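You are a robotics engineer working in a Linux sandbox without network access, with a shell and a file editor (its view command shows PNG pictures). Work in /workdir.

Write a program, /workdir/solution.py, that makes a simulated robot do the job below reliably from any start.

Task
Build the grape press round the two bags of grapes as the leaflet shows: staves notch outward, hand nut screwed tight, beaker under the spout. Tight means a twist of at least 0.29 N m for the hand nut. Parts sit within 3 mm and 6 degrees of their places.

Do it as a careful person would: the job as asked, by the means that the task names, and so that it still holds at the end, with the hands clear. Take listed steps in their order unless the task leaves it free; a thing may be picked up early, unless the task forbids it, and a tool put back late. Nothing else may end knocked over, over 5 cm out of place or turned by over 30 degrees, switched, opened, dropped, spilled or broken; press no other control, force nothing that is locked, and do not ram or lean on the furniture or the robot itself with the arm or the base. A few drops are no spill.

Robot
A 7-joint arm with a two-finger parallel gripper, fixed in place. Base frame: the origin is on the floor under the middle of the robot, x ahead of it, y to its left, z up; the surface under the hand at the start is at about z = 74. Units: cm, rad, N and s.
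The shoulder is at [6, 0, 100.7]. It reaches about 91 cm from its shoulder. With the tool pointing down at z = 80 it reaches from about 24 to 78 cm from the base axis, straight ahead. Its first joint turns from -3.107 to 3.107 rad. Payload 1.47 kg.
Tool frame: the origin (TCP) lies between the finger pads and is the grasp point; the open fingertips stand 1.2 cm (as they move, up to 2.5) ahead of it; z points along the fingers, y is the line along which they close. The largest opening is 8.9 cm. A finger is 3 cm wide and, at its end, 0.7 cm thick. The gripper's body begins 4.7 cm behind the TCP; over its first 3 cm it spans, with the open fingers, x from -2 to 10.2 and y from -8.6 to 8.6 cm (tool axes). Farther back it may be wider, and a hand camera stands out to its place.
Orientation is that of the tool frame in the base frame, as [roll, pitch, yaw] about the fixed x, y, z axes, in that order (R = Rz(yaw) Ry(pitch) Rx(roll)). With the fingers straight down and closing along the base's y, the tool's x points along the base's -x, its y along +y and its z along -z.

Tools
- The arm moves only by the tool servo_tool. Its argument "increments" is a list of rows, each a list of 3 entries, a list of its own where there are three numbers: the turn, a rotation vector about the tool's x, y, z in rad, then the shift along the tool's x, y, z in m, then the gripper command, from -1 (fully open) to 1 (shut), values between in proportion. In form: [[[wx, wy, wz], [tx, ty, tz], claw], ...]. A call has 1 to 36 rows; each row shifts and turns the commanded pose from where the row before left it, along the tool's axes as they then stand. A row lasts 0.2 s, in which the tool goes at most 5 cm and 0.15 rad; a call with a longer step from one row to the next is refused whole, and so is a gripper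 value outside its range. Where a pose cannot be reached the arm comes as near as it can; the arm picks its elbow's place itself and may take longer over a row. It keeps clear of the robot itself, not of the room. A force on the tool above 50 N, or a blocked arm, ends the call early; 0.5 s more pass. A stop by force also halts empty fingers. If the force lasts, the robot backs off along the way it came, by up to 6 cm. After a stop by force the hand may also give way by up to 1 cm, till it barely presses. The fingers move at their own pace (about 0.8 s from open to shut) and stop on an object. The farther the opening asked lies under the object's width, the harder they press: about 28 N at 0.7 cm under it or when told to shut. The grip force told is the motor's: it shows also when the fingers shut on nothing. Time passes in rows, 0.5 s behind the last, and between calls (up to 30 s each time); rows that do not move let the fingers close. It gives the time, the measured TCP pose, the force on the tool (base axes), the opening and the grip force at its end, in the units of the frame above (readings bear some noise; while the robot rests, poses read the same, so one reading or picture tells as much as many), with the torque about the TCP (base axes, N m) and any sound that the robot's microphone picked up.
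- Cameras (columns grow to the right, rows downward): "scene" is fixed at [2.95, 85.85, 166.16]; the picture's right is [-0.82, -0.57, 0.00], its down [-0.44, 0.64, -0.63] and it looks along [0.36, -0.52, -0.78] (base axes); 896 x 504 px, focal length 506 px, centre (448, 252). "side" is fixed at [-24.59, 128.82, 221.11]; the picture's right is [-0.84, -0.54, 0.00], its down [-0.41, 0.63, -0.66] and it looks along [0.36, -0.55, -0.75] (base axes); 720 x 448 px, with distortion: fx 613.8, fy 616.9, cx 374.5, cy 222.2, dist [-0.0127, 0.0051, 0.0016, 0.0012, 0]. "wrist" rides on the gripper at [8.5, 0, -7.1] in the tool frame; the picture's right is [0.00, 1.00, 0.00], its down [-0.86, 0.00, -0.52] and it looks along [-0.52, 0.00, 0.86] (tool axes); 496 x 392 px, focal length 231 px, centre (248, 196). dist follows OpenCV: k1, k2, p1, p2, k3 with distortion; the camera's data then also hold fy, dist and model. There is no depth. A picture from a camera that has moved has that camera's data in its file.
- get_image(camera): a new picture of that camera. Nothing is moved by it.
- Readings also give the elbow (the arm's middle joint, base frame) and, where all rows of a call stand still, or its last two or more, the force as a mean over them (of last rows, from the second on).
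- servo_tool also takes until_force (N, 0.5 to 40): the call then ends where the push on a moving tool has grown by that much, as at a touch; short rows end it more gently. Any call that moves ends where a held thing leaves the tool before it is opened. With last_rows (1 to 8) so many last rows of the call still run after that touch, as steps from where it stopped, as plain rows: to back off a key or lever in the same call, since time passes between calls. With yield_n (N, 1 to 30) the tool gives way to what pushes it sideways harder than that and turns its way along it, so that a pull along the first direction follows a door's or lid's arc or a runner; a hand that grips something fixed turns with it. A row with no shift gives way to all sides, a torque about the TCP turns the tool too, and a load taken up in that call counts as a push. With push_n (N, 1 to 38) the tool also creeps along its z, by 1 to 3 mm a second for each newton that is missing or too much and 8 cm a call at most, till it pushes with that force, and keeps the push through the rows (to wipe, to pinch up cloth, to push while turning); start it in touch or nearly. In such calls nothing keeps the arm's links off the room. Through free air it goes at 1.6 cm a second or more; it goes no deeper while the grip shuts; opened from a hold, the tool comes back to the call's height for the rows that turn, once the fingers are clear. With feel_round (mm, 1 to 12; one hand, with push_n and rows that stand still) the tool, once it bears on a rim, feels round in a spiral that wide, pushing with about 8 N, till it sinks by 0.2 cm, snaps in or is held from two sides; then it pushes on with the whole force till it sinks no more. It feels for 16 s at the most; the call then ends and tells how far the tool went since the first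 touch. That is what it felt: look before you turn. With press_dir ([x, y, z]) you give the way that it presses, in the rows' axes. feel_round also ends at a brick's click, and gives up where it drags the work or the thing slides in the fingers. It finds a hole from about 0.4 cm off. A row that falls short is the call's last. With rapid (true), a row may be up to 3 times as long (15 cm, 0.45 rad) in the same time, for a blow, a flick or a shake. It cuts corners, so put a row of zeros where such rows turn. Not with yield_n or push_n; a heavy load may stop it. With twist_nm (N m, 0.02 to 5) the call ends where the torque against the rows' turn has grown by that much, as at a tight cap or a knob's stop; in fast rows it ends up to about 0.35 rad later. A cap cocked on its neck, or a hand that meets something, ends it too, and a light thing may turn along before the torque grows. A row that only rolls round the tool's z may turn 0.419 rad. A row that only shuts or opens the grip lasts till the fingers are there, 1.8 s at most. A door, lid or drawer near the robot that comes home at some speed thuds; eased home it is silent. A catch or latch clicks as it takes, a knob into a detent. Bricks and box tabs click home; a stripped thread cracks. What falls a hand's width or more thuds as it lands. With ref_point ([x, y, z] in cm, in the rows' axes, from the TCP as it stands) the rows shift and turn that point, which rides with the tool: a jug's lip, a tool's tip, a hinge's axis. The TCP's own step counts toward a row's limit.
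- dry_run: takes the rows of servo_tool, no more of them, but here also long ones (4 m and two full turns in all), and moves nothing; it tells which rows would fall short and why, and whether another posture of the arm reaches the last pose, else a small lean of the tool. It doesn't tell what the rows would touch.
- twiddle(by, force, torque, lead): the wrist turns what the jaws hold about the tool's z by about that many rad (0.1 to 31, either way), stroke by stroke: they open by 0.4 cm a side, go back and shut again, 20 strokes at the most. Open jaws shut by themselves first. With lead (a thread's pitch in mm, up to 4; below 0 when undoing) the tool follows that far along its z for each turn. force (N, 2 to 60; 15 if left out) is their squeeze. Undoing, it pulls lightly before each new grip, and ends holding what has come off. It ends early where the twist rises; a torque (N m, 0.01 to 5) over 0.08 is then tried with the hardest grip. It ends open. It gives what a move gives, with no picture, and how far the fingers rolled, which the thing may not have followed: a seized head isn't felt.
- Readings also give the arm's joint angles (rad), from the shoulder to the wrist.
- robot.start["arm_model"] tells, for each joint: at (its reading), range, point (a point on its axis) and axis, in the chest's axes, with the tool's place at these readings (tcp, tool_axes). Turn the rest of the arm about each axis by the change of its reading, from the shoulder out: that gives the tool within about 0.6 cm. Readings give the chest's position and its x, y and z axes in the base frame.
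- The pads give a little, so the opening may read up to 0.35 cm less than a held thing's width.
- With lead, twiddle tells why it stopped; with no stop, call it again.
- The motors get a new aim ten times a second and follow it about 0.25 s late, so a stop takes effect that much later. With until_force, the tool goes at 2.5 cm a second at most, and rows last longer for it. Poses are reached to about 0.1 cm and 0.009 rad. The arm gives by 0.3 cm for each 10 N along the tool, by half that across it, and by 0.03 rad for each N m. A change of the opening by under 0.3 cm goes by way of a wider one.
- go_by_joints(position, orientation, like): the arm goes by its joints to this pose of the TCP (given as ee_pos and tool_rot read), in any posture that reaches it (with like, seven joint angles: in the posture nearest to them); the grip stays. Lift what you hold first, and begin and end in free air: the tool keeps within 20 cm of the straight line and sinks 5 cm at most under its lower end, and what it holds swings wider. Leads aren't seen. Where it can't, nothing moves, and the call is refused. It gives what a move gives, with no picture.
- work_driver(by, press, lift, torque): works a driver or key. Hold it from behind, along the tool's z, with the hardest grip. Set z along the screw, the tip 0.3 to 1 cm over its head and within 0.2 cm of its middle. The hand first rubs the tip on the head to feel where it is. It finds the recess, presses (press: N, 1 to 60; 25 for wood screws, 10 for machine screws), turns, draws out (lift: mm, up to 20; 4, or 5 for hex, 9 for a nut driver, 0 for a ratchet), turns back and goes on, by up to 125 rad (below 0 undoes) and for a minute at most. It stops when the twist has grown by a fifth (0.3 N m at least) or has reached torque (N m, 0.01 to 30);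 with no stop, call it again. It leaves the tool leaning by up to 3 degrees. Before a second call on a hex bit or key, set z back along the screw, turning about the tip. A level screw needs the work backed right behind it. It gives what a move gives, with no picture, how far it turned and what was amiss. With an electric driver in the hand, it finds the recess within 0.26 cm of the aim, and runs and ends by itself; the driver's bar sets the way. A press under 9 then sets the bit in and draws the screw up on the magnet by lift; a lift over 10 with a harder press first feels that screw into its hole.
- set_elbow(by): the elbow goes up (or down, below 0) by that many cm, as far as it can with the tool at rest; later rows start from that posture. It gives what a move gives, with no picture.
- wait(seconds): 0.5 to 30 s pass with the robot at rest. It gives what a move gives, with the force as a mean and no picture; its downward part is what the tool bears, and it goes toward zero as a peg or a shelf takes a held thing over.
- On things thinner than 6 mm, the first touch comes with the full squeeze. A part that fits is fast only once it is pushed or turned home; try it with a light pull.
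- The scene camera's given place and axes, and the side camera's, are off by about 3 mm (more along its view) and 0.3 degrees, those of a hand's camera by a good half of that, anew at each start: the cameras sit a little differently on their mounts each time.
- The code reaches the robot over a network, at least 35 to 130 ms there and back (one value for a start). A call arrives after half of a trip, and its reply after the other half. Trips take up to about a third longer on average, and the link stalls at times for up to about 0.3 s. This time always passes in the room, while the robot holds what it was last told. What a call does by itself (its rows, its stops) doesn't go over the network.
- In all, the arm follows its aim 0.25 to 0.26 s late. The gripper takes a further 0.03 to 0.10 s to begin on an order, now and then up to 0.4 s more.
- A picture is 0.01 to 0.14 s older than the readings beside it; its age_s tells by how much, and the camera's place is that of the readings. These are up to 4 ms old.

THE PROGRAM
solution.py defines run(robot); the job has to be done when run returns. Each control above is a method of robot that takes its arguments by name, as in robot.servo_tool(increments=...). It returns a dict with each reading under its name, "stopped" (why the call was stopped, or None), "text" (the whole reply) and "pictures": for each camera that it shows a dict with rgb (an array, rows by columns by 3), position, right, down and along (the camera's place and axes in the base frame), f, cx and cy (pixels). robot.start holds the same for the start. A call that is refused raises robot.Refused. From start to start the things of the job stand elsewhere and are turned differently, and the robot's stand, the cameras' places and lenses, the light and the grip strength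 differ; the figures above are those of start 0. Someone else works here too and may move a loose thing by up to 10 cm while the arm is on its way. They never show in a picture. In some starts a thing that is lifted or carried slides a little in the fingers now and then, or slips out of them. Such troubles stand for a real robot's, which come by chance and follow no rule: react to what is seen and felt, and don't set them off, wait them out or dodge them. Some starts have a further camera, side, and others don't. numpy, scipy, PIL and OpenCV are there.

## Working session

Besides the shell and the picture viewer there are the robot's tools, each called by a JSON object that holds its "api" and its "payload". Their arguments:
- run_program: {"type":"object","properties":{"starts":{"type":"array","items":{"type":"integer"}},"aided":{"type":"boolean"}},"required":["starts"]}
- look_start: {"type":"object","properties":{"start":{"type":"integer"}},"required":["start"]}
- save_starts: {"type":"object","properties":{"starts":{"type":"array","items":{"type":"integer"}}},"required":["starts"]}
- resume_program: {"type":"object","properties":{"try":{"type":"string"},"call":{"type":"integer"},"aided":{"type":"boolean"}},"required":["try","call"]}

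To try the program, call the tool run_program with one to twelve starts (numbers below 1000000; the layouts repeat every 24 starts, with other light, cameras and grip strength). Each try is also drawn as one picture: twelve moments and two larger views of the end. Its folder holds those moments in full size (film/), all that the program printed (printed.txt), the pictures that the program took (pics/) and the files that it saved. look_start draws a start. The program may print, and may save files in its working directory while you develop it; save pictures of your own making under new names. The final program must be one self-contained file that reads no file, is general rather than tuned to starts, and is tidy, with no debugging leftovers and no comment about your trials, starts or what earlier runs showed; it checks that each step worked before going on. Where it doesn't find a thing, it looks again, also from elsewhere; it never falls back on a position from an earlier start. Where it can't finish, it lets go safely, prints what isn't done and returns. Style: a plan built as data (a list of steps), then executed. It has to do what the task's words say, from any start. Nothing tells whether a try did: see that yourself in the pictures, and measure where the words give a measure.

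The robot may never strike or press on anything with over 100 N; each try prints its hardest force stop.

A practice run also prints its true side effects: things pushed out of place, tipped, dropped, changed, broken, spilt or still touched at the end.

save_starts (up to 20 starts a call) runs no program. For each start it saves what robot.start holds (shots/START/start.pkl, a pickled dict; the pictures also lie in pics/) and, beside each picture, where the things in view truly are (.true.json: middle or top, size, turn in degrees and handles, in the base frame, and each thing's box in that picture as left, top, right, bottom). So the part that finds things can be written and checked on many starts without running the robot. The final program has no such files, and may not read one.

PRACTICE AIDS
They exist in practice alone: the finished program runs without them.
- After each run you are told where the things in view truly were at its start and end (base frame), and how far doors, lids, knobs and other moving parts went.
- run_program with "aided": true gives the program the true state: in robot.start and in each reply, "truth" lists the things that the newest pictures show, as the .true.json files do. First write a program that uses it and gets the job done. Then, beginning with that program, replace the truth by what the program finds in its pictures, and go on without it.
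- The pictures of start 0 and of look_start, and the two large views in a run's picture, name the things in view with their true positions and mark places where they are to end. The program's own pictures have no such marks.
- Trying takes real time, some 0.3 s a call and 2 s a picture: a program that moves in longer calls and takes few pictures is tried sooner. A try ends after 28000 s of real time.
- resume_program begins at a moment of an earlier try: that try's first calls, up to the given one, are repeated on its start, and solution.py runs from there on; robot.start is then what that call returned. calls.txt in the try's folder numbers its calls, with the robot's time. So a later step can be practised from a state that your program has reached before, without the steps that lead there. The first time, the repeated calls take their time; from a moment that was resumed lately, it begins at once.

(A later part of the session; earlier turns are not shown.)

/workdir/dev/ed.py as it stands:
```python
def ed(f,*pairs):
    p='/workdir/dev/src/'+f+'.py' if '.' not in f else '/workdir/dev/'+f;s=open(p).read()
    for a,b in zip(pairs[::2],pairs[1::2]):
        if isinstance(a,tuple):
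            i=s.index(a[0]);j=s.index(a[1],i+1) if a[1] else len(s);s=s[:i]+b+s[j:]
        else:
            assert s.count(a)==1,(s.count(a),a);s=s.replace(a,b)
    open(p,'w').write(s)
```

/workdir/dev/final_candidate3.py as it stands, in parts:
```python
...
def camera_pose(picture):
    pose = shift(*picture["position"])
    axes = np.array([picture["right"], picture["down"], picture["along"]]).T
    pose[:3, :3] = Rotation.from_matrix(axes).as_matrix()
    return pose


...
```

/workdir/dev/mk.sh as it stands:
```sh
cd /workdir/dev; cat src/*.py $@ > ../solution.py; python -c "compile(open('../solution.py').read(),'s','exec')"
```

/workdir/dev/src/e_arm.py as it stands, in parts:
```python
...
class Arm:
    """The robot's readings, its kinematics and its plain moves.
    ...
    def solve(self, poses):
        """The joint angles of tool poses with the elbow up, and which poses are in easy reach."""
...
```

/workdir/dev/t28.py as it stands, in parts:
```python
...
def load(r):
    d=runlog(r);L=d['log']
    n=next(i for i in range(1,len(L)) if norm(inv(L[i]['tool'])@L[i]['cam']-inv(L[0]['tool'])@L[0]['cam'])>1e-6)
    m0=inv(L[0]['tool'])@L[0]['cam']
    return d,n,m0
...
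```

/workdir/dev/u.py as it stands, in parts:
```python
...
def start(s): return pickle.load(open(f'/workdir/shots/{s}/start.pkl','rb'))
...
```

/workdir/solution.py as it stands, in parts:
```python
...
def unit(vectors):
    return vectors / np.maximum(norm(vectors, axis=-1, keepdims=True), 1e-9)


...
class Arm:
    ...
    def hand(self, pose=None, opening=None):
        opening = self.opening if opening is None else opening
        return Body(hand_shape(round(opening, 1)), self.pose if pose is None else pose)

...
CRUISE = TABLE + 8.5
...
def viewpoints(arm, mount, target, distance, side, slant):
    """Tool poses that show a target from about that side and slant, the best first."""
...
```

{"api": "run_program", "payload": {"starts": [15], "aided": true}}

```text
start 15: the program crashed; ended at 172 s after 130 calls; force stops 0; side effects: none; picture: runs/040_start15/film.png
truly, at the start (base frame, cm): juice beaker middle [27.8, -24.0, 76.3], turned -54.0 degrees; bag of grapes middle [58.7, -40.1, 76.9], turned -122.0 degrees; half round plate middle [36.0, -47.3, 76.4], turned -135.0 degrees; press block middle [41.9, -14.9, 75.1], turned -11.0 degrees; bag of grapes middle [38.0, -54.6, 78.0], turned 62.0 degrees; half round plate middle [22.1, -50.5, 76.4], turned 42.0 degrees; press block middle [13.3, -58.0, 75.1], turned 73.0 degrees; basket stave middle [68.7, 6.8, 79.7], turned -138.0 degrees; basket stave middle [64.1, 2.6, 79.7], turned -138.0 degrees; basket stave middle [59.4, -1.5, 79.7], turned -138.0 degrees; basket stave middle [54.8, -5.6, 79.7], turned -138.0 degrees; basket stave middle [72.8, 2.1, 79.7], turned -138.0 degrees; basket stave middle [68.2, -2.0, 79.7], turned -138.0 degrees; basket stave middle [63.6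, -6.1, 79.7], turned -138.0 degrees; basket stave middle [59.0, -10.3, 79.7], turned -138.0 degrees; basket hoop middle [79.8, -8.8, 75.9], turned 23.0 degrees
truly, at the end (base frame, cm): juice beaker middle [27.8, -24.0, 76.3], turned -54.0 degrees; bag of grapes middle [58.7, -40.1, 76.9], turned -122.0 degrees; half round plate middle [36.0, -47.3, 76.4], turned -135.0 degrees; press block middle [41.9, -14.9, 75.1], turned -11.0 degrees; bag of grapes middle [38.0, -54.6, 78.0], turned 62.0 degrees; half round plate middle [22.1, -50.5, 76.4], turned 42.0 degrees; press block middle [13.3, -58.0, 75.1], turned 73.0 degrees; basket stave middle [68.7, 6.8, 79.7], turned -138.0 degrees; basket stave middle [64.1, 2.6, 79.7], turned -138.0 degrees; basket stave middle [59.4, -1.5, 79.7], turned -138.0 degrees; basket stave middle [54.8, -5.6, 79.7], turned -138.0 degrees; basket stave middle [72.8, 2.1, 79.7], turned -138.0 degrees; basket stave middle [68.2, -2.0, 79.7], turned -138.0 degrees; basket stave middle [63.6, -6.1, 79.7], turned -138.0 degrees; basket stave middle [59.0, -10.3, 79.7], turned -138.0 degrees; basket hoop middle [79.8, -8.8, 75.9], turned 23.0 degrees
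-0.2 -0.40/0.01 -0.48/0.01 -0.51/0.01 -0.55/0.01 -0.58/0.01 -0.62/0.01 -0.65/0.01 -0.69/0.00 -0.73/0.01 -0.77/0.01 -0.84/0.00
-0.4 -0.41/-0.00 -0.48/-0.00 -0.51/-0.00 -0.55/-0.01 -0.58/-0.01 -0.61/-0.01 -0.66/-0.01 -0.69/-0.01 -0.72/-0.01 -0.76/-0.01 -0.84/-0.01
-0.55 -0.40/-0.02 -0.48/-0.02 -0.51/-0.02 -0.55/-0.02 -0.58/-0.02 -0.62/-0.02 -0.66/-0.02 -0.69/-0.02 -0.73/-0.02 -0.77/-0.02 -0.84/-0.02
-0.7 -0.41/-0.02 -0.47/-0.02 -0.51/-0.02 -0.55/-0.02 -0.58/-0.02 -0.62/-0.02 -0.65/-0.02 -0.69/-0.02 -0.73/-0.02 -0.77/-0.02 -0.84/-0.02
-0.85 -0.40/-0.00 -0.47/-0.01 -0.50/-0.01 -0.55/-0.01 -0.58/-0.01 -0.61/-0.01 -0.65/-0.01 -0.69/-0.01 -0.72/-0.01 -0.76/-0.01 -0.84/-0.01
-1.0 -0.41/0.01 -0.47/0.01 -0.51/0.01 -0.55/0.00 -0.58/0.00 -0.61/0.00 -0.65/0.00 -0.69/0.00 -0.72/0.00 -0.76/0.00 -0.84/-0.05
-1.15 -0.41/-0.00 -0.48/-0.01 -0.51/-0.01 -0.55/-0.01 -0.58/-0.01 -0.62/-0.01 -0.65/-0.01 -0.69/-0.01 -0.73/-0.10 -0.78/-0.14 -0.85/-0.15
-1.3 -0.41/-0.04 -0.47/-0.04 -0.51/-0.04 -0.55/-0.04 -0.58/-0.04 -0.62/-0.04 -0.66/0.06 -0.70/0.11 -0.74/0.13 -0.78/0.15 -0.85/0.14
-1.5 -0.41/-0.04 -0.47/-0.04 -0.51/-0.04 -0.55/-0.04 -0.58/-0.04 -0.62/-0.04 -0.66/-0.01 -0.70/0.01 -0.74/0.04 -0.77/0.04 -0.85/0.04
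-1.7 -0.41/0.01 -0.48/0.01 -0.51/0.01 -0.55/0.01 -0.58/0.00 -0.62/0.02 -0.65/0.02 -0.69/0.02 -0.73/0.01 -0.77/0.01 -0.85/0.01
Traceback (most recent call last):
  File "solution.py", line 2138, in run
    raise SystemError('test only')
SystemError: test only
```

```bash
cd /workdir/dev; python - <<'E'
from ed import ed
ed('e_arm',
'''# Leaning back by more than this, the upper arm could swing the elbow into the robot's own mast.
BACKWARD_LEAN = 0.65


''','''MAST = np.array([-10, 17])


def clear_of_mast(joints, poses):
    """Which postures keep elbow, arm and hand off the robot's own mast, also on the way from one to another."""
    return ((joints[:, 1] > -0.85 - 0.2 * np.minimum(joints[:, 0], 0)) & (joints[:, 0] < 1.95)
            & (norm(poses[:, :2, 3] - MAST, axis=1) > 24))


''',
'''        easy &= joints[:, 1] > -BACKWARD_LEAN
''','',
'''        return joints, easy
''','''        return joints, easy & clear_of_mast(joints, poses)
''')
E
sh mk.sh; cat > t44.py <<'E'
from lib import *
import json,types
np.set_printoptions(precision=2,suppress=True,linewidth=200)
for d in sorted(glob.glob('/workdir/runs/03[3457]_start*')):
    n=int(d.split('start')[1])
    st=pickle.load(open(f'/workdir/shots/{n%24}/start.pkl','rb'))
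    arm=Arm(types.SimpleNamespace(start=st))
    mount=inv(arm.pose)@camera_pose(st['pictures']['wrist'])
    T=np.array([camera_pose(json.load(open(f)))@inv(mount) for f in sorted(glob.glob(d+'/pics/*_wrist.json'))])
    j,e=arm.solve(T);bad=~clear_of_mast(j,T)
    if bad.any() or j[:,0].max()>1.7: print(n,n%24,len(T),'j1max %.2f'%j[:,0].max(),[(t[:3,3].round(0).tolist(),a[:2].round(2).tolist()) for t,a in zip(T[bad],j[bad])])
E
export OMP_NUM_THREADS=1 OPENBLAS_NUM_THREADS=1; python t44.py
```

```text
112 16 178 j1max 1.38 [([25.0, 1.0, 86.0], [0.04, -1.02]), ([25.0, -0.0, 86.0], [-0.01, -1.02])]
118 22 174 j1max 0.43 [([6.0, -30.0, 87.0], [-1.74, -0.53])]
120 0 203 j1max 1.36 [([31.0, 5.0, 92.0], [-0.19, -1.17]), ([24.0, -11.0, 87.0], [-0.54, -0.87]), ([24.0, -12.0, 87.0], [-0.58, -0.84])]
121 1 165 j1max 0.67 [([25.0, -12.0, 87.0], [-0.55, -0.81]), ([25.0, -13.0, 87.0], [-0.58, -0.78])]
122 2 174 j1max 1.85 []
127 7 246 j1max 0.42 [([30.0, -24.0, 93.0], [-0.96, -0.7])]
129 9 176 j1max 0.51 [([21.0, -21.0, 87.0], [-1.21, -0.76]), ([26.0, -10.0, 87.0], [-0.46, -0.81]), ([26.0, -11.0, 87.0], [-0.49, -0.8])]
131 11 167 j1max 1.85 []
132 12 187 j1max 1.30 [([22.0, -18.0, 87.0], [-1.12, -0.84]), ([28.0, -12.0, 87.0], [-0.21, -0.84]), ([22.0, -18.0, 87.0], [-1.12, -0.85])]
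133 13 169 j1max 1.23 [([31.0, 1.0, 87.0], [-0.25, -0.81])]
136 16 180 j1max 1.38 [([25.0, 1.0, 86.0], [0.05, -1.0]), ([25.0, -0.0, 86.0], [-0.0, -1.02])]
139 19 186 j1max 1.23 [([34.0, 0.0, 93.0], [-0.04, -1.22])]
142 22 190 j1max 0.43 [([18.0, -30.0, 93.0], [-1.16, -0.89]), ([6.0, -30.0, 87.0], [-1.74, -0.52])]
144 0 165 j1max 1.36 [([25.0, -11.0, 87.0], [-0.52, -0.87]), ([24.0, -12.0, 87.0], [-0.58, -0.86])]
145 1 167 j1max 0.54 [([25.0, -12.0, 87.0], [-0.54, -0.8]), ([25.0, -13.0, 87.0], [-0.59, -0.79])]
146 2 176 j1max 1.86 []
180 12 201 j1max 1.30 [([22.0, -18.0, 87.0], [-1.13, -0.86]), ([27.0, -12.0, 87.0], [-0.21, -0.85]), ([22.0, -18.0, 87.0], [-1.13, -0.85])]
184 16 180 j1max 1.38 [([30.0, -3.0, 94.0], [0.23, -0.86]), ([28.0, -13.0, 100.0], [-0.56, -1.06]), ([30.0, -10.0, 97.0], [-0.4, -0.78]), ([16.0, -12.0, 94.0], [-1.64, -1.17]), ([27.0, -17.0, 97.0], [-0.67, -0.72]), ([25.0, 1.0, 86.0], [0.06, -1.02]), ([25.0, -1.0, 86.0], [-0.04, -1.04])]
188 20 193 j1max 0.35 [([26.0, -28.0, 93.0], [-0.93, -0.73])]
190 22 182 j1max 0.43 [([7.0, -30.0, 87.0], [-1.74, -0.53])]
```

```bash
cd /workdir/dev; cat > t45.py <<'E'
from lib import *
import lib,types
st=pickle.load(open(f'/workdir/shots/16/start.pkl','rb'))
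arm=Arm(types.SimpleNamespace(start=st));mount=inv(arm.pose)@camera_pose(st['pictures']['wrist'])
new=lib.clear_of_mast
for r in (20,22,25,29):
  for b in (-1.3,-.9,-.55,0.2):
    out=[]
    for f in (lambda j,p:np.ones(len(j),bool),new):
        lib.clear_of_mast=f;t=np.r_[6+r*np.cos(b),r*np.sin(b),75.3];E=[]
        for s in (1,-1):
            p=next(p for p in viewpoints(arm,mount,t,21,b+s*pi/2,.62) if arm.hand(p).lowest>CRUISE);E.append((p@mount)[:3,3]-t)
        out.append('%3.0f deg %2.0f %2.0f'%(np.degrees(np.arccos(unit(E[0])@unit(E[1]))),*norm(E,axis=1)))
    print(r,b,out)
E
export OMP_NUM_THREADS=1 OPENBLAS_NUM_THREADS=1; python t45.py; (python mock.py 24 35 & python mock.py 33 26; wait) 2>&1 | tail -30; awk 'length>120' ../solution.py | wc -l; md5sum ../solution.py; tail -8 ../solution.py
```

```text
20 -1.3 [' 61 deg 21 21', ' 69 deg 21 21']
20 -0.9 [' 61 deg 21 21', ' 69 deg 21 21']
20 -0.55 [' 61 deg 21 21', ' 69 deg 21 21']
20 0.2 [' 61 deg 21 21', ' 69 deg 21 21']
22 -1.3 [' 61 deg 21 21', ' 69 deg 21 21']
22 -0.9 [' 61 deg 21 21', ' 69 deg 21 21']
22 -0.55 [' 61 deg 21 21', ' 69 deg 21 21']
22 0.2 [' 61 deg 21 21', ' 64 deg 21 21']
25 -1.3 [' 70 deg 21 21', ' 69 deg 21 21']
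25 -0.9 [' 70 deg 21 21', ' 69 deg 21 21']
25 -0.55 [' 70 deg 21 21', ' 61 deg 21 21']
25 0.2 [' 70 deg 21 21', ' 61 deg 21 21']
29 -1.3 [' 70 deg 21 21', ' 61 deg 21 21']
29 -0.9 [' 70 deg 21 21', ' 61 deg 21 21']
29 -0.55 [' 70 deg 21 21', ' 61 deg 21 21']
29 0.2 [' 70 deg 21 21', ' 70 deg 21 21']
start 24
The press is built and the hand nut is tight.
24 calls 436 cpu 45
start 33
The press is built and the hand nut is tight.
33 calls 462 cpu 54
start 35
The press is built and the hand nut is tight.
35 calls 441 cpu 48
start 26
The press is built and the hand nut is tight.
26 calls 468 cpu 57
0
eb822bdb56847e8346faa9448caf6517  ../solution.py


def run(robot):
    worker = Worker(robot, [copy(step) for step in PLAN])
    worker.build()
    worker.leave()
    undone = [step.title for step in worker.plan if not worker.done(step)]
    print("Not done: " + ", ".join(undone) if undone else "The press is built and the hand nut is tight.")
```

```bash
cd /workdir; cp solution.py dev/final_candidate4.py
```

```text
(no output)
```

{"api": "run_program", "payload": {"starts": [192,193,194,198,201,203,204,205,208,209,211,214]}}

```text
start 192: the program ran to its end; ended at 1231 s after 687 calls; force stops 0; side effects: none; picture: runs/041_start192/film.png
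truly, at the start (base frame, cm): juice beaker middle [40.4, 12.5, 77.4], turned -86.0 degrees; bag of grapes middle [59.0, 12.5, 78.0], turned -157.0 degrees; half round plate middle [24.6, -11.5, 75.3], turned 124.0 degrees; press block middle [55.1, -12.4, 76.2], turned -10.0 degrees; bag of grapes middle [62.3, -3.2, 76.9], turned -124.0 degrees; half round plate middle [40.4, -6.7, 76.4], turned -56.0 degrees; press block middle [31.9, 23.4, 75.1], turned -165.0 degrees; basket stave middle [32.3, 70.5, 79.7], turned -94.0 degrees; basket stave middle [31.9, 64.3, 79.7], turned -94.0 degrees; basket stave middle [31.5, 58.1, 79.7], turned -94.0 degrees; basket stave middle [31.0, 51.9, 79.7], turned -94.0 degrees; basket stave middle [38.5, 70.1, 79.7], turned -94.0 degrees; basket stave middle [38.1, 63.9, 79.7], turned -94.0 degrees; basket stave middle [37.6, 57.7, 79.7], turned -94.0 degrees; basket stave middle [37.2, 51.5, 79.7], turned -94.0 degrees; basket hoop middle [53.2, 69.5, 75.9], turned 56.0 degrees
truly, at the end (base frame, cm): juice beaker middle [46.5, 21.4, 77.5], turned -178.0 degrees; bag of grapes middle [49.3, 32.8, 84.1], turned -92.0 degrees; half round plate middle [43.8, 32.8, 88.3], turned 90.0 degrees; press block middle [46.6, 34.7, 90.7], turned 180.0 degrees; bag of grapes middle [43.8, 32.7, 84.1], turned 91.0 degrees; half round plate middle [49.4, 32.9, 88.3], turned -91.0 degrees; press block middle [46.5, 31.1, 90.7], turned 0.0 degrees; basket stave middle [42.6, 36.7, 85.8], turned -135.0 degrees; basket stave middle [50.3, 36.7, 85.8], turned 135.0 degrees; basket stave middle [50.3, 29.0, 85.8], turned 45.0 degrees; basket stave middle [42.7, 29.0, 85.8], turned -45.0 degrees; basket stave middle [46.5, 38.3, 85.8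], turned -180.0 degrees; basket stave middle [52.0, 32.8, 85.8], turned 90.0 degrees; basket stave middle [46.5, 27.4, 85.8], turned 0.0 degrees; basket stave middle [41.0, 32.8, 85.8], turned -90.0 degrees; basket hoop middle [46.5, 32.8, 89.2], turned 90.0 degrees
block 1: the block has moved
block 1: the block is not where it was
block 2: the part slipped out of the fingers
The press is built and the hand nut is tight.

start 193: the program ran to its end; ended at 1163 s after 635 calls; force stops 0; side effects: none; picture: runs/041_start193/film.png
truly, at the start (base frame, cm): juice beaker middle [27.3, -27.3, 77.4], turned 108.0 degrees; bag of grapes middle [28.9, -40.1, 78.0], turned -57.0 degrees; half round plate middle [36.8, -21.0, 76.4], turned 122.0 degrees; press block middle [48.4, -38.2, 75.1], turned 60.0 degrees; bag of grapes middle [35.2, -51.9, 77.6], turned 112.0 degrees; half round plate middle [12.9, -39.0, 75.3], turned -178.0 degrees; press block middle [25.2, -12.2, 75.1], turned 21.0 degrees; basket stave middle [71.9, 27.8, 79.7], turned -140.0 degrees; basket stave middle [67.1, 23.8, 79.7], turned -140.0 degrees; basket stave middle [62.4, 19.8, 79.7], turned -140.0 degrees; basket stave middle [57.6, 15.9, 79.7], turned -140.0 degrees; basket stave middle [75.8, 23.0, 79.7], turned -140.0 degrees; basket stave middle [71.1, 19.1, 79.7], turned -140.0 degrees; basket stave middle [66.3, 15.1, 79.7], turned -140.0 degrees; basket stave middle [61.6, 11.1, 79.7], turned -140.0 degrees; basket hoop middle [80.6, 9.9, 75.9], turned 32.0 degrees
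truly, at the end (base frame, cm): juice beaker middle [48.0, -17.8, 77.5], turned 44.0 degrees; bag of grapes middle [57.9, -11.7, 84.1], turned -136.0 degrees; half round plate middle [58.1, -11.7, 88.3], turned -135.0 degrees; press block middle [54.8, -11.1, 90.7], turned 135.0 degrees; bag of grapes middle [54.2, -7.7, 84.1], turned 46.0 degrees; half round plate middle [54.2, -7.7, 88.3], turned 45.0 degrees; press block middle [57.4, -8.5, 90.7], turned 135.0 degrees; basket stave middle [56.1, -4.3, 85.8], turned 180.0 degrees; basket stave middle [61.5, -9.7, 85.8], turned 90.0 degrees; basket stave middle [56.0, -15.1, 85.8], turned 0.0 degrees; basket stave middle [50.6, -9.7, 85.8], turned -90.0 degrees; basket stave middle [59.9, -5.8, 85.8], turned 135.0 degrees; basket stave middle [59.9, -13.5, 85.8], turned 45.0 degrees; basket stave middle [52.2, -13.5, 85.8], turned -45.0 degrees; basket stave middle [52.2, -5.8, 85.8], turned -135.0 degrees; basket hoop middle [56.1, -9.7, 89.2], turned 45.0 degrees
bag 2: the bag is not where it was
disc: stopped in row 10: the force on the tool changed by as much as was asked
The press is built and the hand nut is tight.

start 194: the program ran to its end; ended at 1704 s after 973 calls; force stops 0; side effects: none; picture: runs/041_start194/film.png
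truly, at the start (base frame, cm): juice beaker middle [54.3, -3.6, 76.3], turned 76.0 degrees; bag of grapes middle [59.1, 30.1, 78.0], turned 52.0 degrees; half round plate middle [46.1, 54.3, 75.3], turned 148.0 degrees; press block middle [29.9, 30.6, 75.1], turned -48.0 degrees; bag of grapes middle [55.0, 15.1, 78.0], turned -5.0 degrees; half round plate middle [76.0, 25.3, 75.3], turned 135.0 degrees; press block middle [43.8, 25.8, 76.2], turned -25.0 degrees; basket stave middle [-1.9, 62.6, 79.7], turned -44.0 degrees; basket stave middle [2.6, 58.3, 79.7], turned -44.0 degrees; basket stave middle [7.1, 54.0, 79.7], turned -44.0 degrees; basket stave middle [11.5, 49.7, 79.7], turned -44.0 degrees; basket stave middle [2.5, 67.1, 79.7], turned -44.0 degrees; basket stave middle [6.9, 62.8, 79.7], turned -44.0 degrees; basket stave middle [11.4, 58.5, 79.7], turned -44.0 degrees; basket stave middle [15.8, 54.2, 79.7], turned -44.0 degrees; basket hoop middle [19.1, 75.4, 75.9], turned 127.0 degrees
truly, at the end (base frame, cm): juice beaker middle [42.6, 37.4, 77.5], turned 49.0 degrees; bag of grapes middle [36.3, 47.4, 84.1], turned -46.0 degrees; half round plate middle [36.5, 47.5, 88.3], turned -45.0 degrees; press block middle [35.8, 44.3, 90.7], turned 45.0 degrees; bag of grapes middle [32.5, 43.6, 84.1], turned 136.0 degrees; half round plate middle [32.5, 43.6, 88.3], turned 135.0 degrees; press block middle [33.1, 46.8, 90.7], turned 45.0 degrees; basket stave middle [29.0, 45.5, 85.8], turned -90.0 degrees; basket stave middle [34.4, 50.9, 85.8], turned -180.0 degrees; basket stave middle [39.9, 45.4, 85.8], turned 90.0 degrees; basket stave middle [34.4, 40.0, 85.8], turned 0.0 degrees; basket stave middle [30.6, 49.3, 85.8], turned -135.0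 degrees; basket stave middle [38.3, 49.3, 85.8], turned 135.0 degrees; basket stave middle [38.3, 41.6, 85.8], turned 45.0 degrees; basket stave middle [30.6, 41.6, 85.8], turned -45.0 degrees; basket hoop middle [34.4, 45.5, 89.2], turned 135.0 degrees
stave 5: the stave is not where it was
stave 6: the part slipped out of the fingers
half plate 1: the part slipped out of the fingers
half plate 2: the fingers missed the half plate
half plate 2: the half plate is not where it was
The press is built and the hand nut is tight.

start 198: the program ran to its end; ended at 1267 s after 680 calls; force stops 0; side effects: none; picture: runs/041_start198/film.png
truly, at the start (base frame, cm): juice beaker middle [10.8, -33.8, 76.8], turned -15.0 degrees; bag of grapes middle [38.3, -60.0, 76.9], turned 94.0 degrees; half round plate middle [28.3, -22.3, 75.3], turned -54.0 degrees; press block middle [19.9, -49.4, 76.2], turned -163.0 degrees; bag of grapes middle [49.2, -42.4, 76.9], turned -122.0 degrees; half round plate middle [14.8, -57.6, 75.8], turned 159.0 degrees; press block middle [6.4, -49.9, 75.1], turned 103.0 degrees; basket stave middle [64.5, 14.5, 79.7], turned -131.0 degrees; basket stave middle [60.4, 9.9, 79.7], turned -131.0 degrees; basket stave middle [56.3, 5.2, 79.7], turned -131.0 degrees; basket stave middle [52.3, 0.5, 79.7], turned -131.0 degrees; basket stave middle [69.2, 10.4, 79.7], turned -131.0 degrees; basket stave middle [65.1, 5.8, 79.7], turned -131.0 degrees; basket stave middle [61.0, 1.1, 79.7], turned -131.0 degrees; basket stave middle [56.9, -3.5, 79.7], turned -131.0 degrees; basket hoop middle [67.7, -8.5, 75.9], turned 33.0 degrees
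truly, at the end (base frame, cm): juice beaker middle [41.0, -32.0, 77.5], turned -84.0 degrees; bag of grapes middle [47.1, -21.9, 84.1], turned 46.0 degrees; half round plate middle [51.0, -25.7, 88.3], turned -136.0 degrees; press block middle [47.8, -25.0, 90.7], turned -45.0 degrees; bag of grapes middle [51.0, -25.8, 84.1], turned -136.0 degrees; half round plate middle [47.1, -21.9, 88.3], turned 44.0 degrees; press block middle [50.3, -22.4, 90.7], turned -45.0 degrees; basket stave middle [49.0, -18.4, 85.8], turned 180.0 degrees; basket stave middle [54.5, -23.9, 85.8], turned 90.0 degrees; basket stave middle [49.0, -29.3, 85.8], turned 0.0 degrees; basket stave middle [43.5, -23.8, 85.8], turned -90.0 degrees; basket stave middle [52.9, -20.0, 85.8], turned 135.0 degrees; basket stave middle [52.8, -27.7, 85.8], turned 45.0 degrees; basket stave middle [45.2, -27.7, 85.8], turned -45.0 degrees; basket stave middle [45.1, -20.0, 85.8], turned -135.0 degrees; basket hoop middle [49.0, -23.8, 89.2], turned 45.0 degrees
hand nut: the part slipped out of the fingers
The press is built and the hand nut is tight.

start 201: the program ran to its end; ended at 1240 s after 663 calls; force stops 0; side effects: none; picture: runs/041_start201/film.png
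truly, at the start (base frame, cm): juice beaker middle [33.9, -36.1, 77.4], turned 0.0 degrees; bag of grapes middle [45.1, -27.9, 76.7], turned -39.0 degrees; half round plate middle [25.3, -20.9, 76.4], turned -128.0 degrees; press block middle [26.0, -10.6, 75.1], turned -161.0 degrees; bag of grapes middle [40.3, -49.4, 76.9], turned 136.0 degrees; half round plate middle [22.2, -40.6, 76.4], turned 0.0 degrees; press block middle [44.7, -39.8, 76.0], turned 141.0 degrees; basket stave middle [70.1, 24.1, 79.7], turned -141.0 degrees; basket stave middle [65.3, 20.2, 79.7], turned -141.0 degrees; basket stave middle [60.5, 16.3, 79.7], turned -141.0 degrees; basket stave middle [55.7, 12.4, 79.7], turned -141.0 degrees; basket stave middle [74.0, 19.3, 79.7], turned -141.0 degrees; basket stave middle [69.2, 15.4, 79.7], turned -141.0 degrees; basket stave middle [64.4, 11.5, 79.7], turned -141.0 degrees; basket stave middle [59.6, 7.6, 79.7], turned -141.0 degrees; basket hoop middle [71.1, -2.2, 75.9], turned 37.0 degrees
truly, at the end (base frame, cm): juice beaker middle [44.4, -21.2, 77.5], turned -60.0 degrees; bag of grapes middle [54.5, -15.2, 84.1], turned -138.0 degrees; half round plate middle [54.6, -15.3, 88.3], turned -135.0 degrees; press block middle [53.9, -11.9, 90.7], turned -45.0 degrees; bag of grapes middle [50.5, -11.4, 84.1], turned 47.0 degrees; half round plate middle [50.7, -11.3, 88.3], turned 45.0 degrees; press block middle [51.2, -14.5, 90.7], turned 135.0 degrees; basket stave middle [52.5, -7.8, 85.8], turned -180.0 degrees; basket stave middle [58.0, -13.3, 85.8], turned 90.0 degrees; basket stave middle [52.6, -18.7, 85.8], turned 0.0 degrees; basket stave middle [47.1, -13.2, 85.8], turned -90.0 degrees; basket stave middle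 [56.4, -9.4, 85.8], turned 135.0 degrees; basket stave middle [56.4, -17.1, 85.8], turned 45.0 degrees; basket stave middle [48.7, -17.1, 85.8], turned -45.0 degrees; basket stave middle [48.7, -9.4, 85.8], turned -135.0 degrees; basket hoop middle [52.6, -13.2, 89.2], turned 45.0 degrees
The press is built and the hand nut is tight.

start 203: the program ran to its end; ended at 1148 s after 646 calls; force stops 0; side effects: none; picture: runs/041_start203/film.png
truly, at the start (base frame, cm): juice beaker middle [62.7, 7.4, 76.9], turned 23.0 degrees; bag of grapes middle [32.5, 23.4, 76.9], turned 24.0 degrees; half round plate middle [77.8, 25.2, 75.3], turned -47.0 degrees; press block middle [23.9, 30.3, 75.1], turned -20.0 degrees; bag of grapes middle [60.5, 32.7, 78.0], turned 154.0 degrees; half round plate middle [59.8, 17.4, 76.4], turned -126.0 degrees; press block middle [71.9, 31.1, 75.7], turned -153.0 degrees; basket stave middle [-1.1, 59.0, 79.7], turned -34.0 degrees; basket stave middle [4.0, 55.5, 79.7], turned -34.0 degrees; basket stave middle [9.1, 52.0, 79.7], turned -34.0 degrees; basket stave middle [14.3, 48.6, 79.7], turned -34.0 degrees; basket stave middle [2.3, 64.1, 79.7], turned -34.0 degrees; basket stave middle [7.5, 60.6, 79.7], turned -34.0 degrees; basket stave middle [12.6, 57.2, 79.7], turned -34.0 degrees; basket stave middle [17.7, 53.7, 79.7], turned -34.0 degrees; basket hoop middle [22.8, 66.3, 75.9], turned -29.0 degrees
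truly, at the end (base frame, cm): juice beaker middle [42.5, 37.4, 77.5], turned 41.0 degrees; bag of grapes middle [36.4, 47.4, 84.1], turned -43.0 degrees; half round plate middle [32.5, 43.6, 88.3], turned 135.0 degrees; press block middle [35.7, 44.3, 90.7], turned 45.0 degrees; bag of grapes middle [32.7, 43.6, 84.1], turned 135.0 degrees; half round plate middle [36.4, 47.4, 88.3], turned -45.0 degrees; press block middle [33.0, 46.7, 90.7], turned -135.0 degrees; basket stave middle [29.0, 45.4, 85.8], turned -90.0 degrees; basket stave middle [34.5, 50.9, 85.8], turned -180.0 degrees; basket stave middle [39.9, 45.5, 85.8], turned 90.0 degrees; basket stave middle [34.5, 40.0, 85.8], turned 0.0 degrees; basket stave middle [30.6, 49.3, 85.8], turned -135.0 degrees; basket stave middle [38.3, 49.3, 85.8], turned 135.0 degrees; basket stave middle [38.3, 41.6, 85.8], turned 45.0 degrees; basket stave middle [30.6, 41.6, 85.8], turned -45.0 degrees; basket hoop middle [34.4, 45.5, 89.2], turned 135.0 degrees
block 1: the block has moved
block 1: the block is not where it was
The press is built and the hand nut is tight.

start 204: the program ran to its end; ended at 1403 s after 787 calls; force stops 0; side effects: none; picture: runs/041_start204/film.png
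truly, at the start (base frame, cm): juice beaker middle [26.8, -16.4, 76.3], turned -46.0 degrees; bag of grapes middle [59.6, -19.5, 78.0], turned 53.0 degrees; half round plate middle [51.6, 4.0, 76.4], turned 171.0 degrees; press block middle [63.5, -6.8, 75.1], turned 83.0 degrees; bag of grapes middle [33.7, -28.2, 76.9], turned 144.0 degrees; half round plate middle [49.8, -14.6, 76.4], turned -88.0 degrees; press block middle [40.2, -18.0, 76.2], turned -106.0 degrees; basket stave middle [34.5, 62.8, 79.7], turned -106.0 degrees; basket stave middle [32.7, 56.9, 79.7], turned -106.0 degrees; basket stave middle [30.9, 51.0, 79.7], turned -106.0 degrees; basket stave middle [29.2, 45.0, 79.7], turned -106.0 degrees; basket stave middle [40.4, 61.1, 79.7], turned -106.0 degrees; basket stave middle [38.6, 55.1, 79.7], turned -106.0 degrees; basket stave middle [36.9, 49.2, 79.7], turned -106.0 degrees; basket stave middle [35.1, 43.3, 79.7], turned -106.0 degrees; basket hoop middle [56.4, 55.6, 75.9], turned -61.0 degrees
truly, at the end (base frame, cm): juice beaker middle [46.5, 11.4, 77.5], turned -81.0 degrees; bag of grapes middle [49.2, 22.9, 84.1], turned 92.0 degrees; half round plate middle [49.3, 22.8, 88.3], turned -90.0 degrees; press block middle [46.6, 21.2, 90.7], turned -180.0 degrees; bag of grapes middle [43.8, 22.8, 84.1], turned 89.0 degrees; half round plate middle [43.8, 22.8, 88.3], turned 90.0 degrees; press block middle [46.5, 24.7, 90.7], turned 0.0 degrees; basket stave middle [42.6, 26.7, 85.8], turned -135.0 degrees; basket stave middle [50.3, 26.7, 85.8], turned 135.0 degrees; basket stave middle [50.4, 19.0, 85.8], turned 45.0 degrees; basket stave middle [42.6, 18.9, 85.8], turned -45.0 degrees; basket stave middle [46.5, 28.3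, 85.8], turned 180.0 degrees; basket stave middle [51.9, 22.8, 85.8], turned 90.0 degrees; basket stave middle [46.5, 17.4, 85.8], turned 0.0 degrees; basket stave middle [41.0, 22.8, 85.8], turned -90.0 degrees; basket hoop middle [46.4, 22.8, 89.2], turned -90.0 degrees
bag 1: the part slipped out of the fingers
half plate 1: the part slipped out of the fingers
hand nut: the hand nut has moved
hand nut: the hand nut is not where it was
The press is built and the hand nut is tight.

start 205: the program ran to its end; ended at 1225 s after 667 calls; force stops 0; side effects: none; picture: runs/041_start205/film.png
truly, at the start (base frame, cm): juice beaker middle [37.4, -24.2, 76.9], turned 94.0 degrees; bag of grapes middle [59.4, -6.9, 78.0], turned 94.0 degrees; half round plate middle [32.5, 5.2, 75.9], turned -111.0 degrees; press block middle [43.9, 0.5, 76.2], turned 65.0 degrees; bag of grapes middle [37.5, -12.9, 78.0], turned 56.0 degrees; half round plate middle [69.6, -6.1, 75.3], turned -22.0 degrees; press block middle [63.0, 7.7, 75.7], turned 86.0 degrees; basket stave middle [39.5, 63.8, 79.7], turned -103.0 degrees; basket stave middle [38.1, 57.7, 79.7], turned -103.0 degrees; basket stave middle [36.8, 51.7, 79.7], turned -103.0 degrees; basket stave middle [35.4, 45.6, 79.7], turned -103.0 degrees; basket stave middle [45.6, 62.4, 79.7], turned -103.0 degrees; basket stave middle [44.2, 56.3, 79.7], turned -103.0 degrees; basket stave middle [42.8, 50.3, 79.7], turned -103.0 degrees; basket stave middle [41.4, 44.2, 79.7], turned -103.0 degrees; basket hoop middle [55.4, 47.5, 75.9], turned -121.0 degrees
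truly, at the end (base frame, cm): juice beaker middle [51.5, 11.4, 77.5], turned 106.0 degrees; bag of grapes middle [54.2, 22.8, 84.1], turned -90.0 degrees; half round plate middle [54.3, 22.8, 88.3], turned -90.0 degrees; press block middle [51.5, 24.7, 90.7], turned -180.0 degrees; bag of grapes middle [48.9, 22.6, 84.1], turned 91.0 degrees; half round plate middle [48.8, 22.9, 88.3], turned 90.0 degrees; press block middle [51.5, 21.2, 90.7], turned 179.0 degrees; basket stave middle [47.6, 26.7, 85.8], turned -135.0 degrees; basket stave middle [55.4, 26.7, 85.8], turned 135.0 degrees; basket stave middle [55.4, 18.9, 85.8], turned 45.0 degrees; basket stave middle [47.7, 19.0, 85.8], turned -45.0 degrees; basket stave middle [51.5, 28.3, 85.8], turned 180.0 degrees; basket stave middle [57.0, 22.8, 85.8], turned 90.0 degrees; basket stave middle [51.5, 17.4, 85.8], turned 0.0 degrees; basket stave middle [46.1, 22.8, 85.8], turned -90.0 degrees; basket hoop middle [51.6, 22.8, 89.2], turned -90.0 degrees
bag 2: stopped in row 9: the force on the tool changed by as much as was asked
half plate 2: the half plate has moved
half plate 2: the half plate is not where it was
The press is built and the hand nut is tight.

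start 208: the program ran to its end; ended at 1170 s after 621 calls; force stops 0; side effects: none; picture: runs/041_start208/film.png
truly, at the start (base frame, cm): juice beaker middle [62.7, -3.8, 76.3], turned -78.0 degrees; bag of grapes middle [51.8, 12.9, 78.0], turned -29.0 degrees; half round plate middle [30.1, -13.3, 75.3], turned 162.0 degrees; press block middle [34.5, 6.9, 76.2], turned 35.0 degrees; bag of grapes middle [37.3, -6.0, 78.0], turned -176.0 degrees; half round plate middle [47.6, -5.4, 76.4], turned 85.0 degrees; press block middle [31.8, 31.0, 75.1], turned 74.0 degrees; basket stave middle [30.7, 71.8, 79.7], turned -87.0 degrees; basket stave middle [31.1, 65.6, 79.7], turned -87.0 degrees; basket stave middle [31.4, 59.4, 79.7], turned -87.0 degrees; basket stave middle [31.8, 53.2, 79.7], turned -87.0 degrees; basket stave middle [36.9, 72.1, 79.7], turned -87.0 degrees; basket stave middle [37.3, 65.9, 79.7], turned -87.0 degrees; basket stave middle [37.6, 59.8, 79.7], turned -87.0 degrees; basket stave middle [38.0, 53.6, 79.7], turned -87.0 degrees; basket hoop middle [46.4, 66.2, 75.9], turned -92.0 degrees
truly, at the end (base frame, cm): juice beaker middle [46.6, 26.4, 77.5], turned -155.0 degrees; bag of grapes middle [49.2, 37.9, 84.1], turned -91.0 degrees; half round plate middle [43.8, 37.8, 88.3], turned 90.0 degrees; press block middle [46.4, 39.6, 90.7], turned -180.0 degrees; bag of grapes middle [43.8, 37.8, 84.1], turned 91.0 degrees; half round plate middle [49.2, 37.9, 88.3], turned -90.0 degrees; press block middle [46.4, 36.1, 90.7], turned -180.0 degrees; basket stave middle [42.6, 41.7, 85.8], turned -135.0 degrees; basket stave middle [50.3, 41.7, 85.8], turned 135.0 degrees; basket stave middle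 [50.3, 34.0, 85.8], turned 45.0 degrees; basket stave middle [42.6, 34.0, 85.8], turned -45.0 degrees; basket stave middle [46.5, 43.3, 85.8], turned -180.0 degrees; basket stave middle [51.9, 37.8, 85.8], turned 90.0 degrees; basket stave middle [46.5, 32.4, 85.8], turned 0.0 degrees; basket stave middle [41.0, 37.8, 85.8], turned -90.0 degrees; basket hoop middle [46.5, 37.9, 89.2], turned -90.0 degrees
The press is built and the hand nut is tight.

start 209: the program ran to its end; ended at 1387 s after 794 calls; force stops 0; side effects: none; picture: runs/041_start209/film.png
truly, at the start (base frame, cm): juice beaker middle [42.8, -23.7, 77.4], turned -52.0 degrees; bag of grapes middle [67.6, -4.7, 78.0], turned 98.0 degrees; half round plate middle [55.4, -31.4, 75.3], turned -170.0 degrees; press block middle [59.8, -11.7, 76.2], turned 164.0 degrees; bag of grapes middle [56.8, 1.0, 76.7], turned -167.0 degrees; half round plate middle [75.6, -12.6, 75.3], turned -89.0 degrees; press block middle [50.0, -5.9, 76.2], turned 90.0 degrees; basket stave middle [46.2, 58.5, 79.7], turned -102.0 degrees; basket stave middle [44.9, 52.5, 79.7], turned -102.0 degrees; basket stave middle [43.7, 46.4, 79.7], turned -102.0 degrees; basket stave middle [42.4, 40.3, 79.7], turned -102.0 degrees; basket stave middle [52.3, 57.3, 79.7], turned -102.0 degrees; basket stave middle [51.0, 51.2, 79.7], turned -102.0 degrees; basket stave middle [49.7, 45.1, 79.7], turned -102.0 degrees; basket stave middle [48.5, 39.1, 79.7], turned -102.0 degrees; basket hoop middle [64.7, 55.8, 75.9], turned 165.0 degrees
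truly, at the end (base frame, cm): juice beaker middle [56.5, 6.4, 77.5], turned -89.0 degrees; bag of grapes middle [59.3, 17.8, 84.1], turned -92.0 degrees; half round plate middle [53.8, 17.9, 88.3], turned 90.0 degrees; press block middle [56.5, 19.7, 90.7], turned 180.0 degrees; bag of grapes middle [53.9, 18.0, 84.1], turned 90.0 degrees; half round plate middle [59.5, 17.8, 88.3], turned -90.0 degrees; press block middle [56.6, 16.1, 90.7], turned -180.0 degrees; basket stave middle [52.6, 21.7, 85.8], turned -135.0 degrees; basket stave middle [60.4, 21.7, 85.8], turned 135.0 degrees; basket stave middle [60.4, 13.9, 85.8], turned 45.0 degrees; basket stave middle [52.7, 14.0, 85.8], turned -45.0 degrees; basket stave middle [56.5, 23.3, 85.8], turned 180.0 degrees; basket stave middle [62.0, 17.9, 85.8], turned 90.0 degrees; basket stave middle [56.5, 12.4, 85.8], turned 0.0 degrees; basket stave middle [51.0, 17.8, 85.8], turned -90.0 degrees; basket hoop middle [56.5, 17.8, 89.2], turned -90.0 degrees
beaker under the spout: the bag sits askew in the fingers
bag 2: stopped in row 3: the force on the tool changed by as much as was asked
half plate 1: the part slipped out of the fingers
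The press is built and the hand nut is tight.

start 211: the program ran to its end; ended at 1460 s after 817 calls; force stops 0; side effects: none; picture: runs/041_start211/film.png
truly, at the start (base frame, cm): juice beaker middle [36.0, -14.8, 76.3], turned 150.0 degrees; bag of grapes middle [73.7, -2.5, 76.9], turned -6.0 degrees; half round plate middle [59.7, 4.2, 76.4], turned 171.0 degrees; press block middle [40.9, 11.0, 75.1], turned -175.0 degrees; bag of grapes middle [65.0, -16.6, 78.0], turned -94.0 degrees; half round plate middle [58.4, -11.9, 76.4], turned -87.0 degrees; press block middle [46.6, -21.0, 75.1], turned -170.0 degrees; basket stave middle [40.4, 65.1, 79.7], turned -92.0 degrees; basket stave middle [40.2, 58.9, 79.7], turned -92.0 degrees; basket stave middle [40.0, 52.7, 79.7], turned -92.0 degrees; basket stave middle [39.9, 46.5, 79.7], turned -92.0 degrees; basket stave middle [46.6, 64.9, 79.7], turned -92.0 degrees; basket stave middle [46.4, 58.7, 79.7], turned -92.0 degrees; basket stave middle [46.2, 52.5, 79.7], turned -92.0 degrees; basket stave middle [46.1, 46.3, 79.7], turned -92.0 degrees; basket hoop middle [61.7, 54.7, 75.9], turned -38.0 degrees
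truly, at the end (base frame, cm): juice beaker middle [56.6, 16.5, 77.5], turned 97.0 degrees; bag of grapes middle [59.2, 27.8, 84.1], turned -92.0 degrees; half round plate middle [59.4, 27.8, 88.3], turned -90.0 degrees; press block middle [56.5, 26.1, 90.7], turned -180.0 degrees; bag of grapes middle [53.9, 27.9, 84.1], turned -89.0 degrees; half round plate middle [53.8, 27.8, 88.3], turned 89.0 degrees; press block middle [56.5, 29.8, 90.7], turned 0.0 degrees; basket stave middle [52.6, 31.7, 85.8], turned -135.0 degrees; basket stave middle [60.3, 31.7, 85.8], turned 135.0 degrees; basket stave middle [60.3, 24.0, 85.8], turned 45.0 degrees; basket stave middle [52.7, 24.0, 85.8], turned -45.0 degrees; basket stave middle [56.5, 33.3, 85.8], turned -180.0 degrees; basket stave middle [62.0, 27.8, 85.8], turned 90.0 degrees; basket stave middle [56.5, 22.4, 85.8], turned 0.0 degrees; basket stave middle [51.1, 27.8, 85.8], turned -90.0 degrees; basket hoop middle [56.5, 27.9, 89.2], turned 90.0 degrees
bag 2: the part slipped out of the fingers
bag 2: the part slipped out of the fingers
half plate 2: the part slipped out of the fingers
half plate 2: the part slipped out of the fingers
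The press is built and the hand nut is tight.

start 214: the program ran to its end; ended at 1204 s after 650 calls; force stops 0; side effects: none; picture: runs/041_start214/film.png
truly, at the start (base frame, cm): juice beaker middle [28.8, -55.6, 77.4], turned -17.0 degrees; bag of grapes middle [28.9, -28.8, 78.0], turned -126.0 degrees; half round plate middle [32.9, -38.7, 76.4], turned -132.0 degrees; press block middle [31.9, -17.8, 75.1], turned 37.0 degrees; bag of grapes middle [13.0, -53.2, 77.1], turned -166.0 degrees; half round plate middle [24.6, -47.9, 76.4], turned -132.0 degrees; press block middle [43.3, -52.1, 75.1], turned 34.0 degrees; basket stave middle [65.8, 16.8, 79.7], turned -115.0 degrees; basket stave middle [63.1, 11.2, 79.7], turned -115.0 degrees; basket stave middle [60.4, 5.6, 79.7], turned -115.0 degrees; basket stave middle [57.8, 0.0, 79.7], turned -115.0 degrees; basket stave middle [71.4, 14.2, 79.7], turned -115.0 degrees; basket stave middle [68.7, 8.6, 79.7], turned -115.0 degrees; basket stave middle [66.0, 3.0, 79.7], turned -115.0 degrees; basket stave middle [63.4, -2.6, 79.7], turned -115.0 degrees; basket hoop middle [76.9, -4.0, 75.9], turned 46.0 degrees
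truly, at the end (base frame, cm): juice beaker middle [44.4, -28.4, 77.5], turned -69.0 degrees; bag of grapes middle [54.5, -22.2, 84.1], turned -132.0 degrees; half round plate middle [54.5, -22.3, 88.3], turned -135.0 degrees; press block middle [51.3, -21.5, 90.7], turned 135.0 degrees; bag of grapes middle [50.7, -18.4, 84.1], turned 44.0 degrees; half round plate middle [50.7, -18.4, 88.3], turned 45.0 degrees; press block middle [53.9, -19.0, 90.7], turned 135.0 degrees; basket stave middle [52.6, -14.8, 85.8], turned 180.0 degrees; basket stave middle [58.0, -20.3, 85.8], turned 90.0 degrees; basket stave middle [48.7, -24.2, 85.8], turned -45.0 degrees; basket stave middle [48.7, -16.5, 85.8], turned -135.0 degrees; basket stave middle [56.4, -16.5, 85.8], turned 135.0 degrees; basket stave middle [56.4, -24.2, 85.8], turned 45.0 degrees; basket stave middle [52.6, -25.8, 85.8], turned 0.0 degrees; basket stave middle [47.1, -20.3, 85.8], turned -90.0 degrees; basket hoop middle [52.5, -20.3, 89.2], turned -135.0 degrees
half plate 1: the half plate has moved
half plate 1: the half plate is not where it was
The press is built and the hand nut is tight.
```

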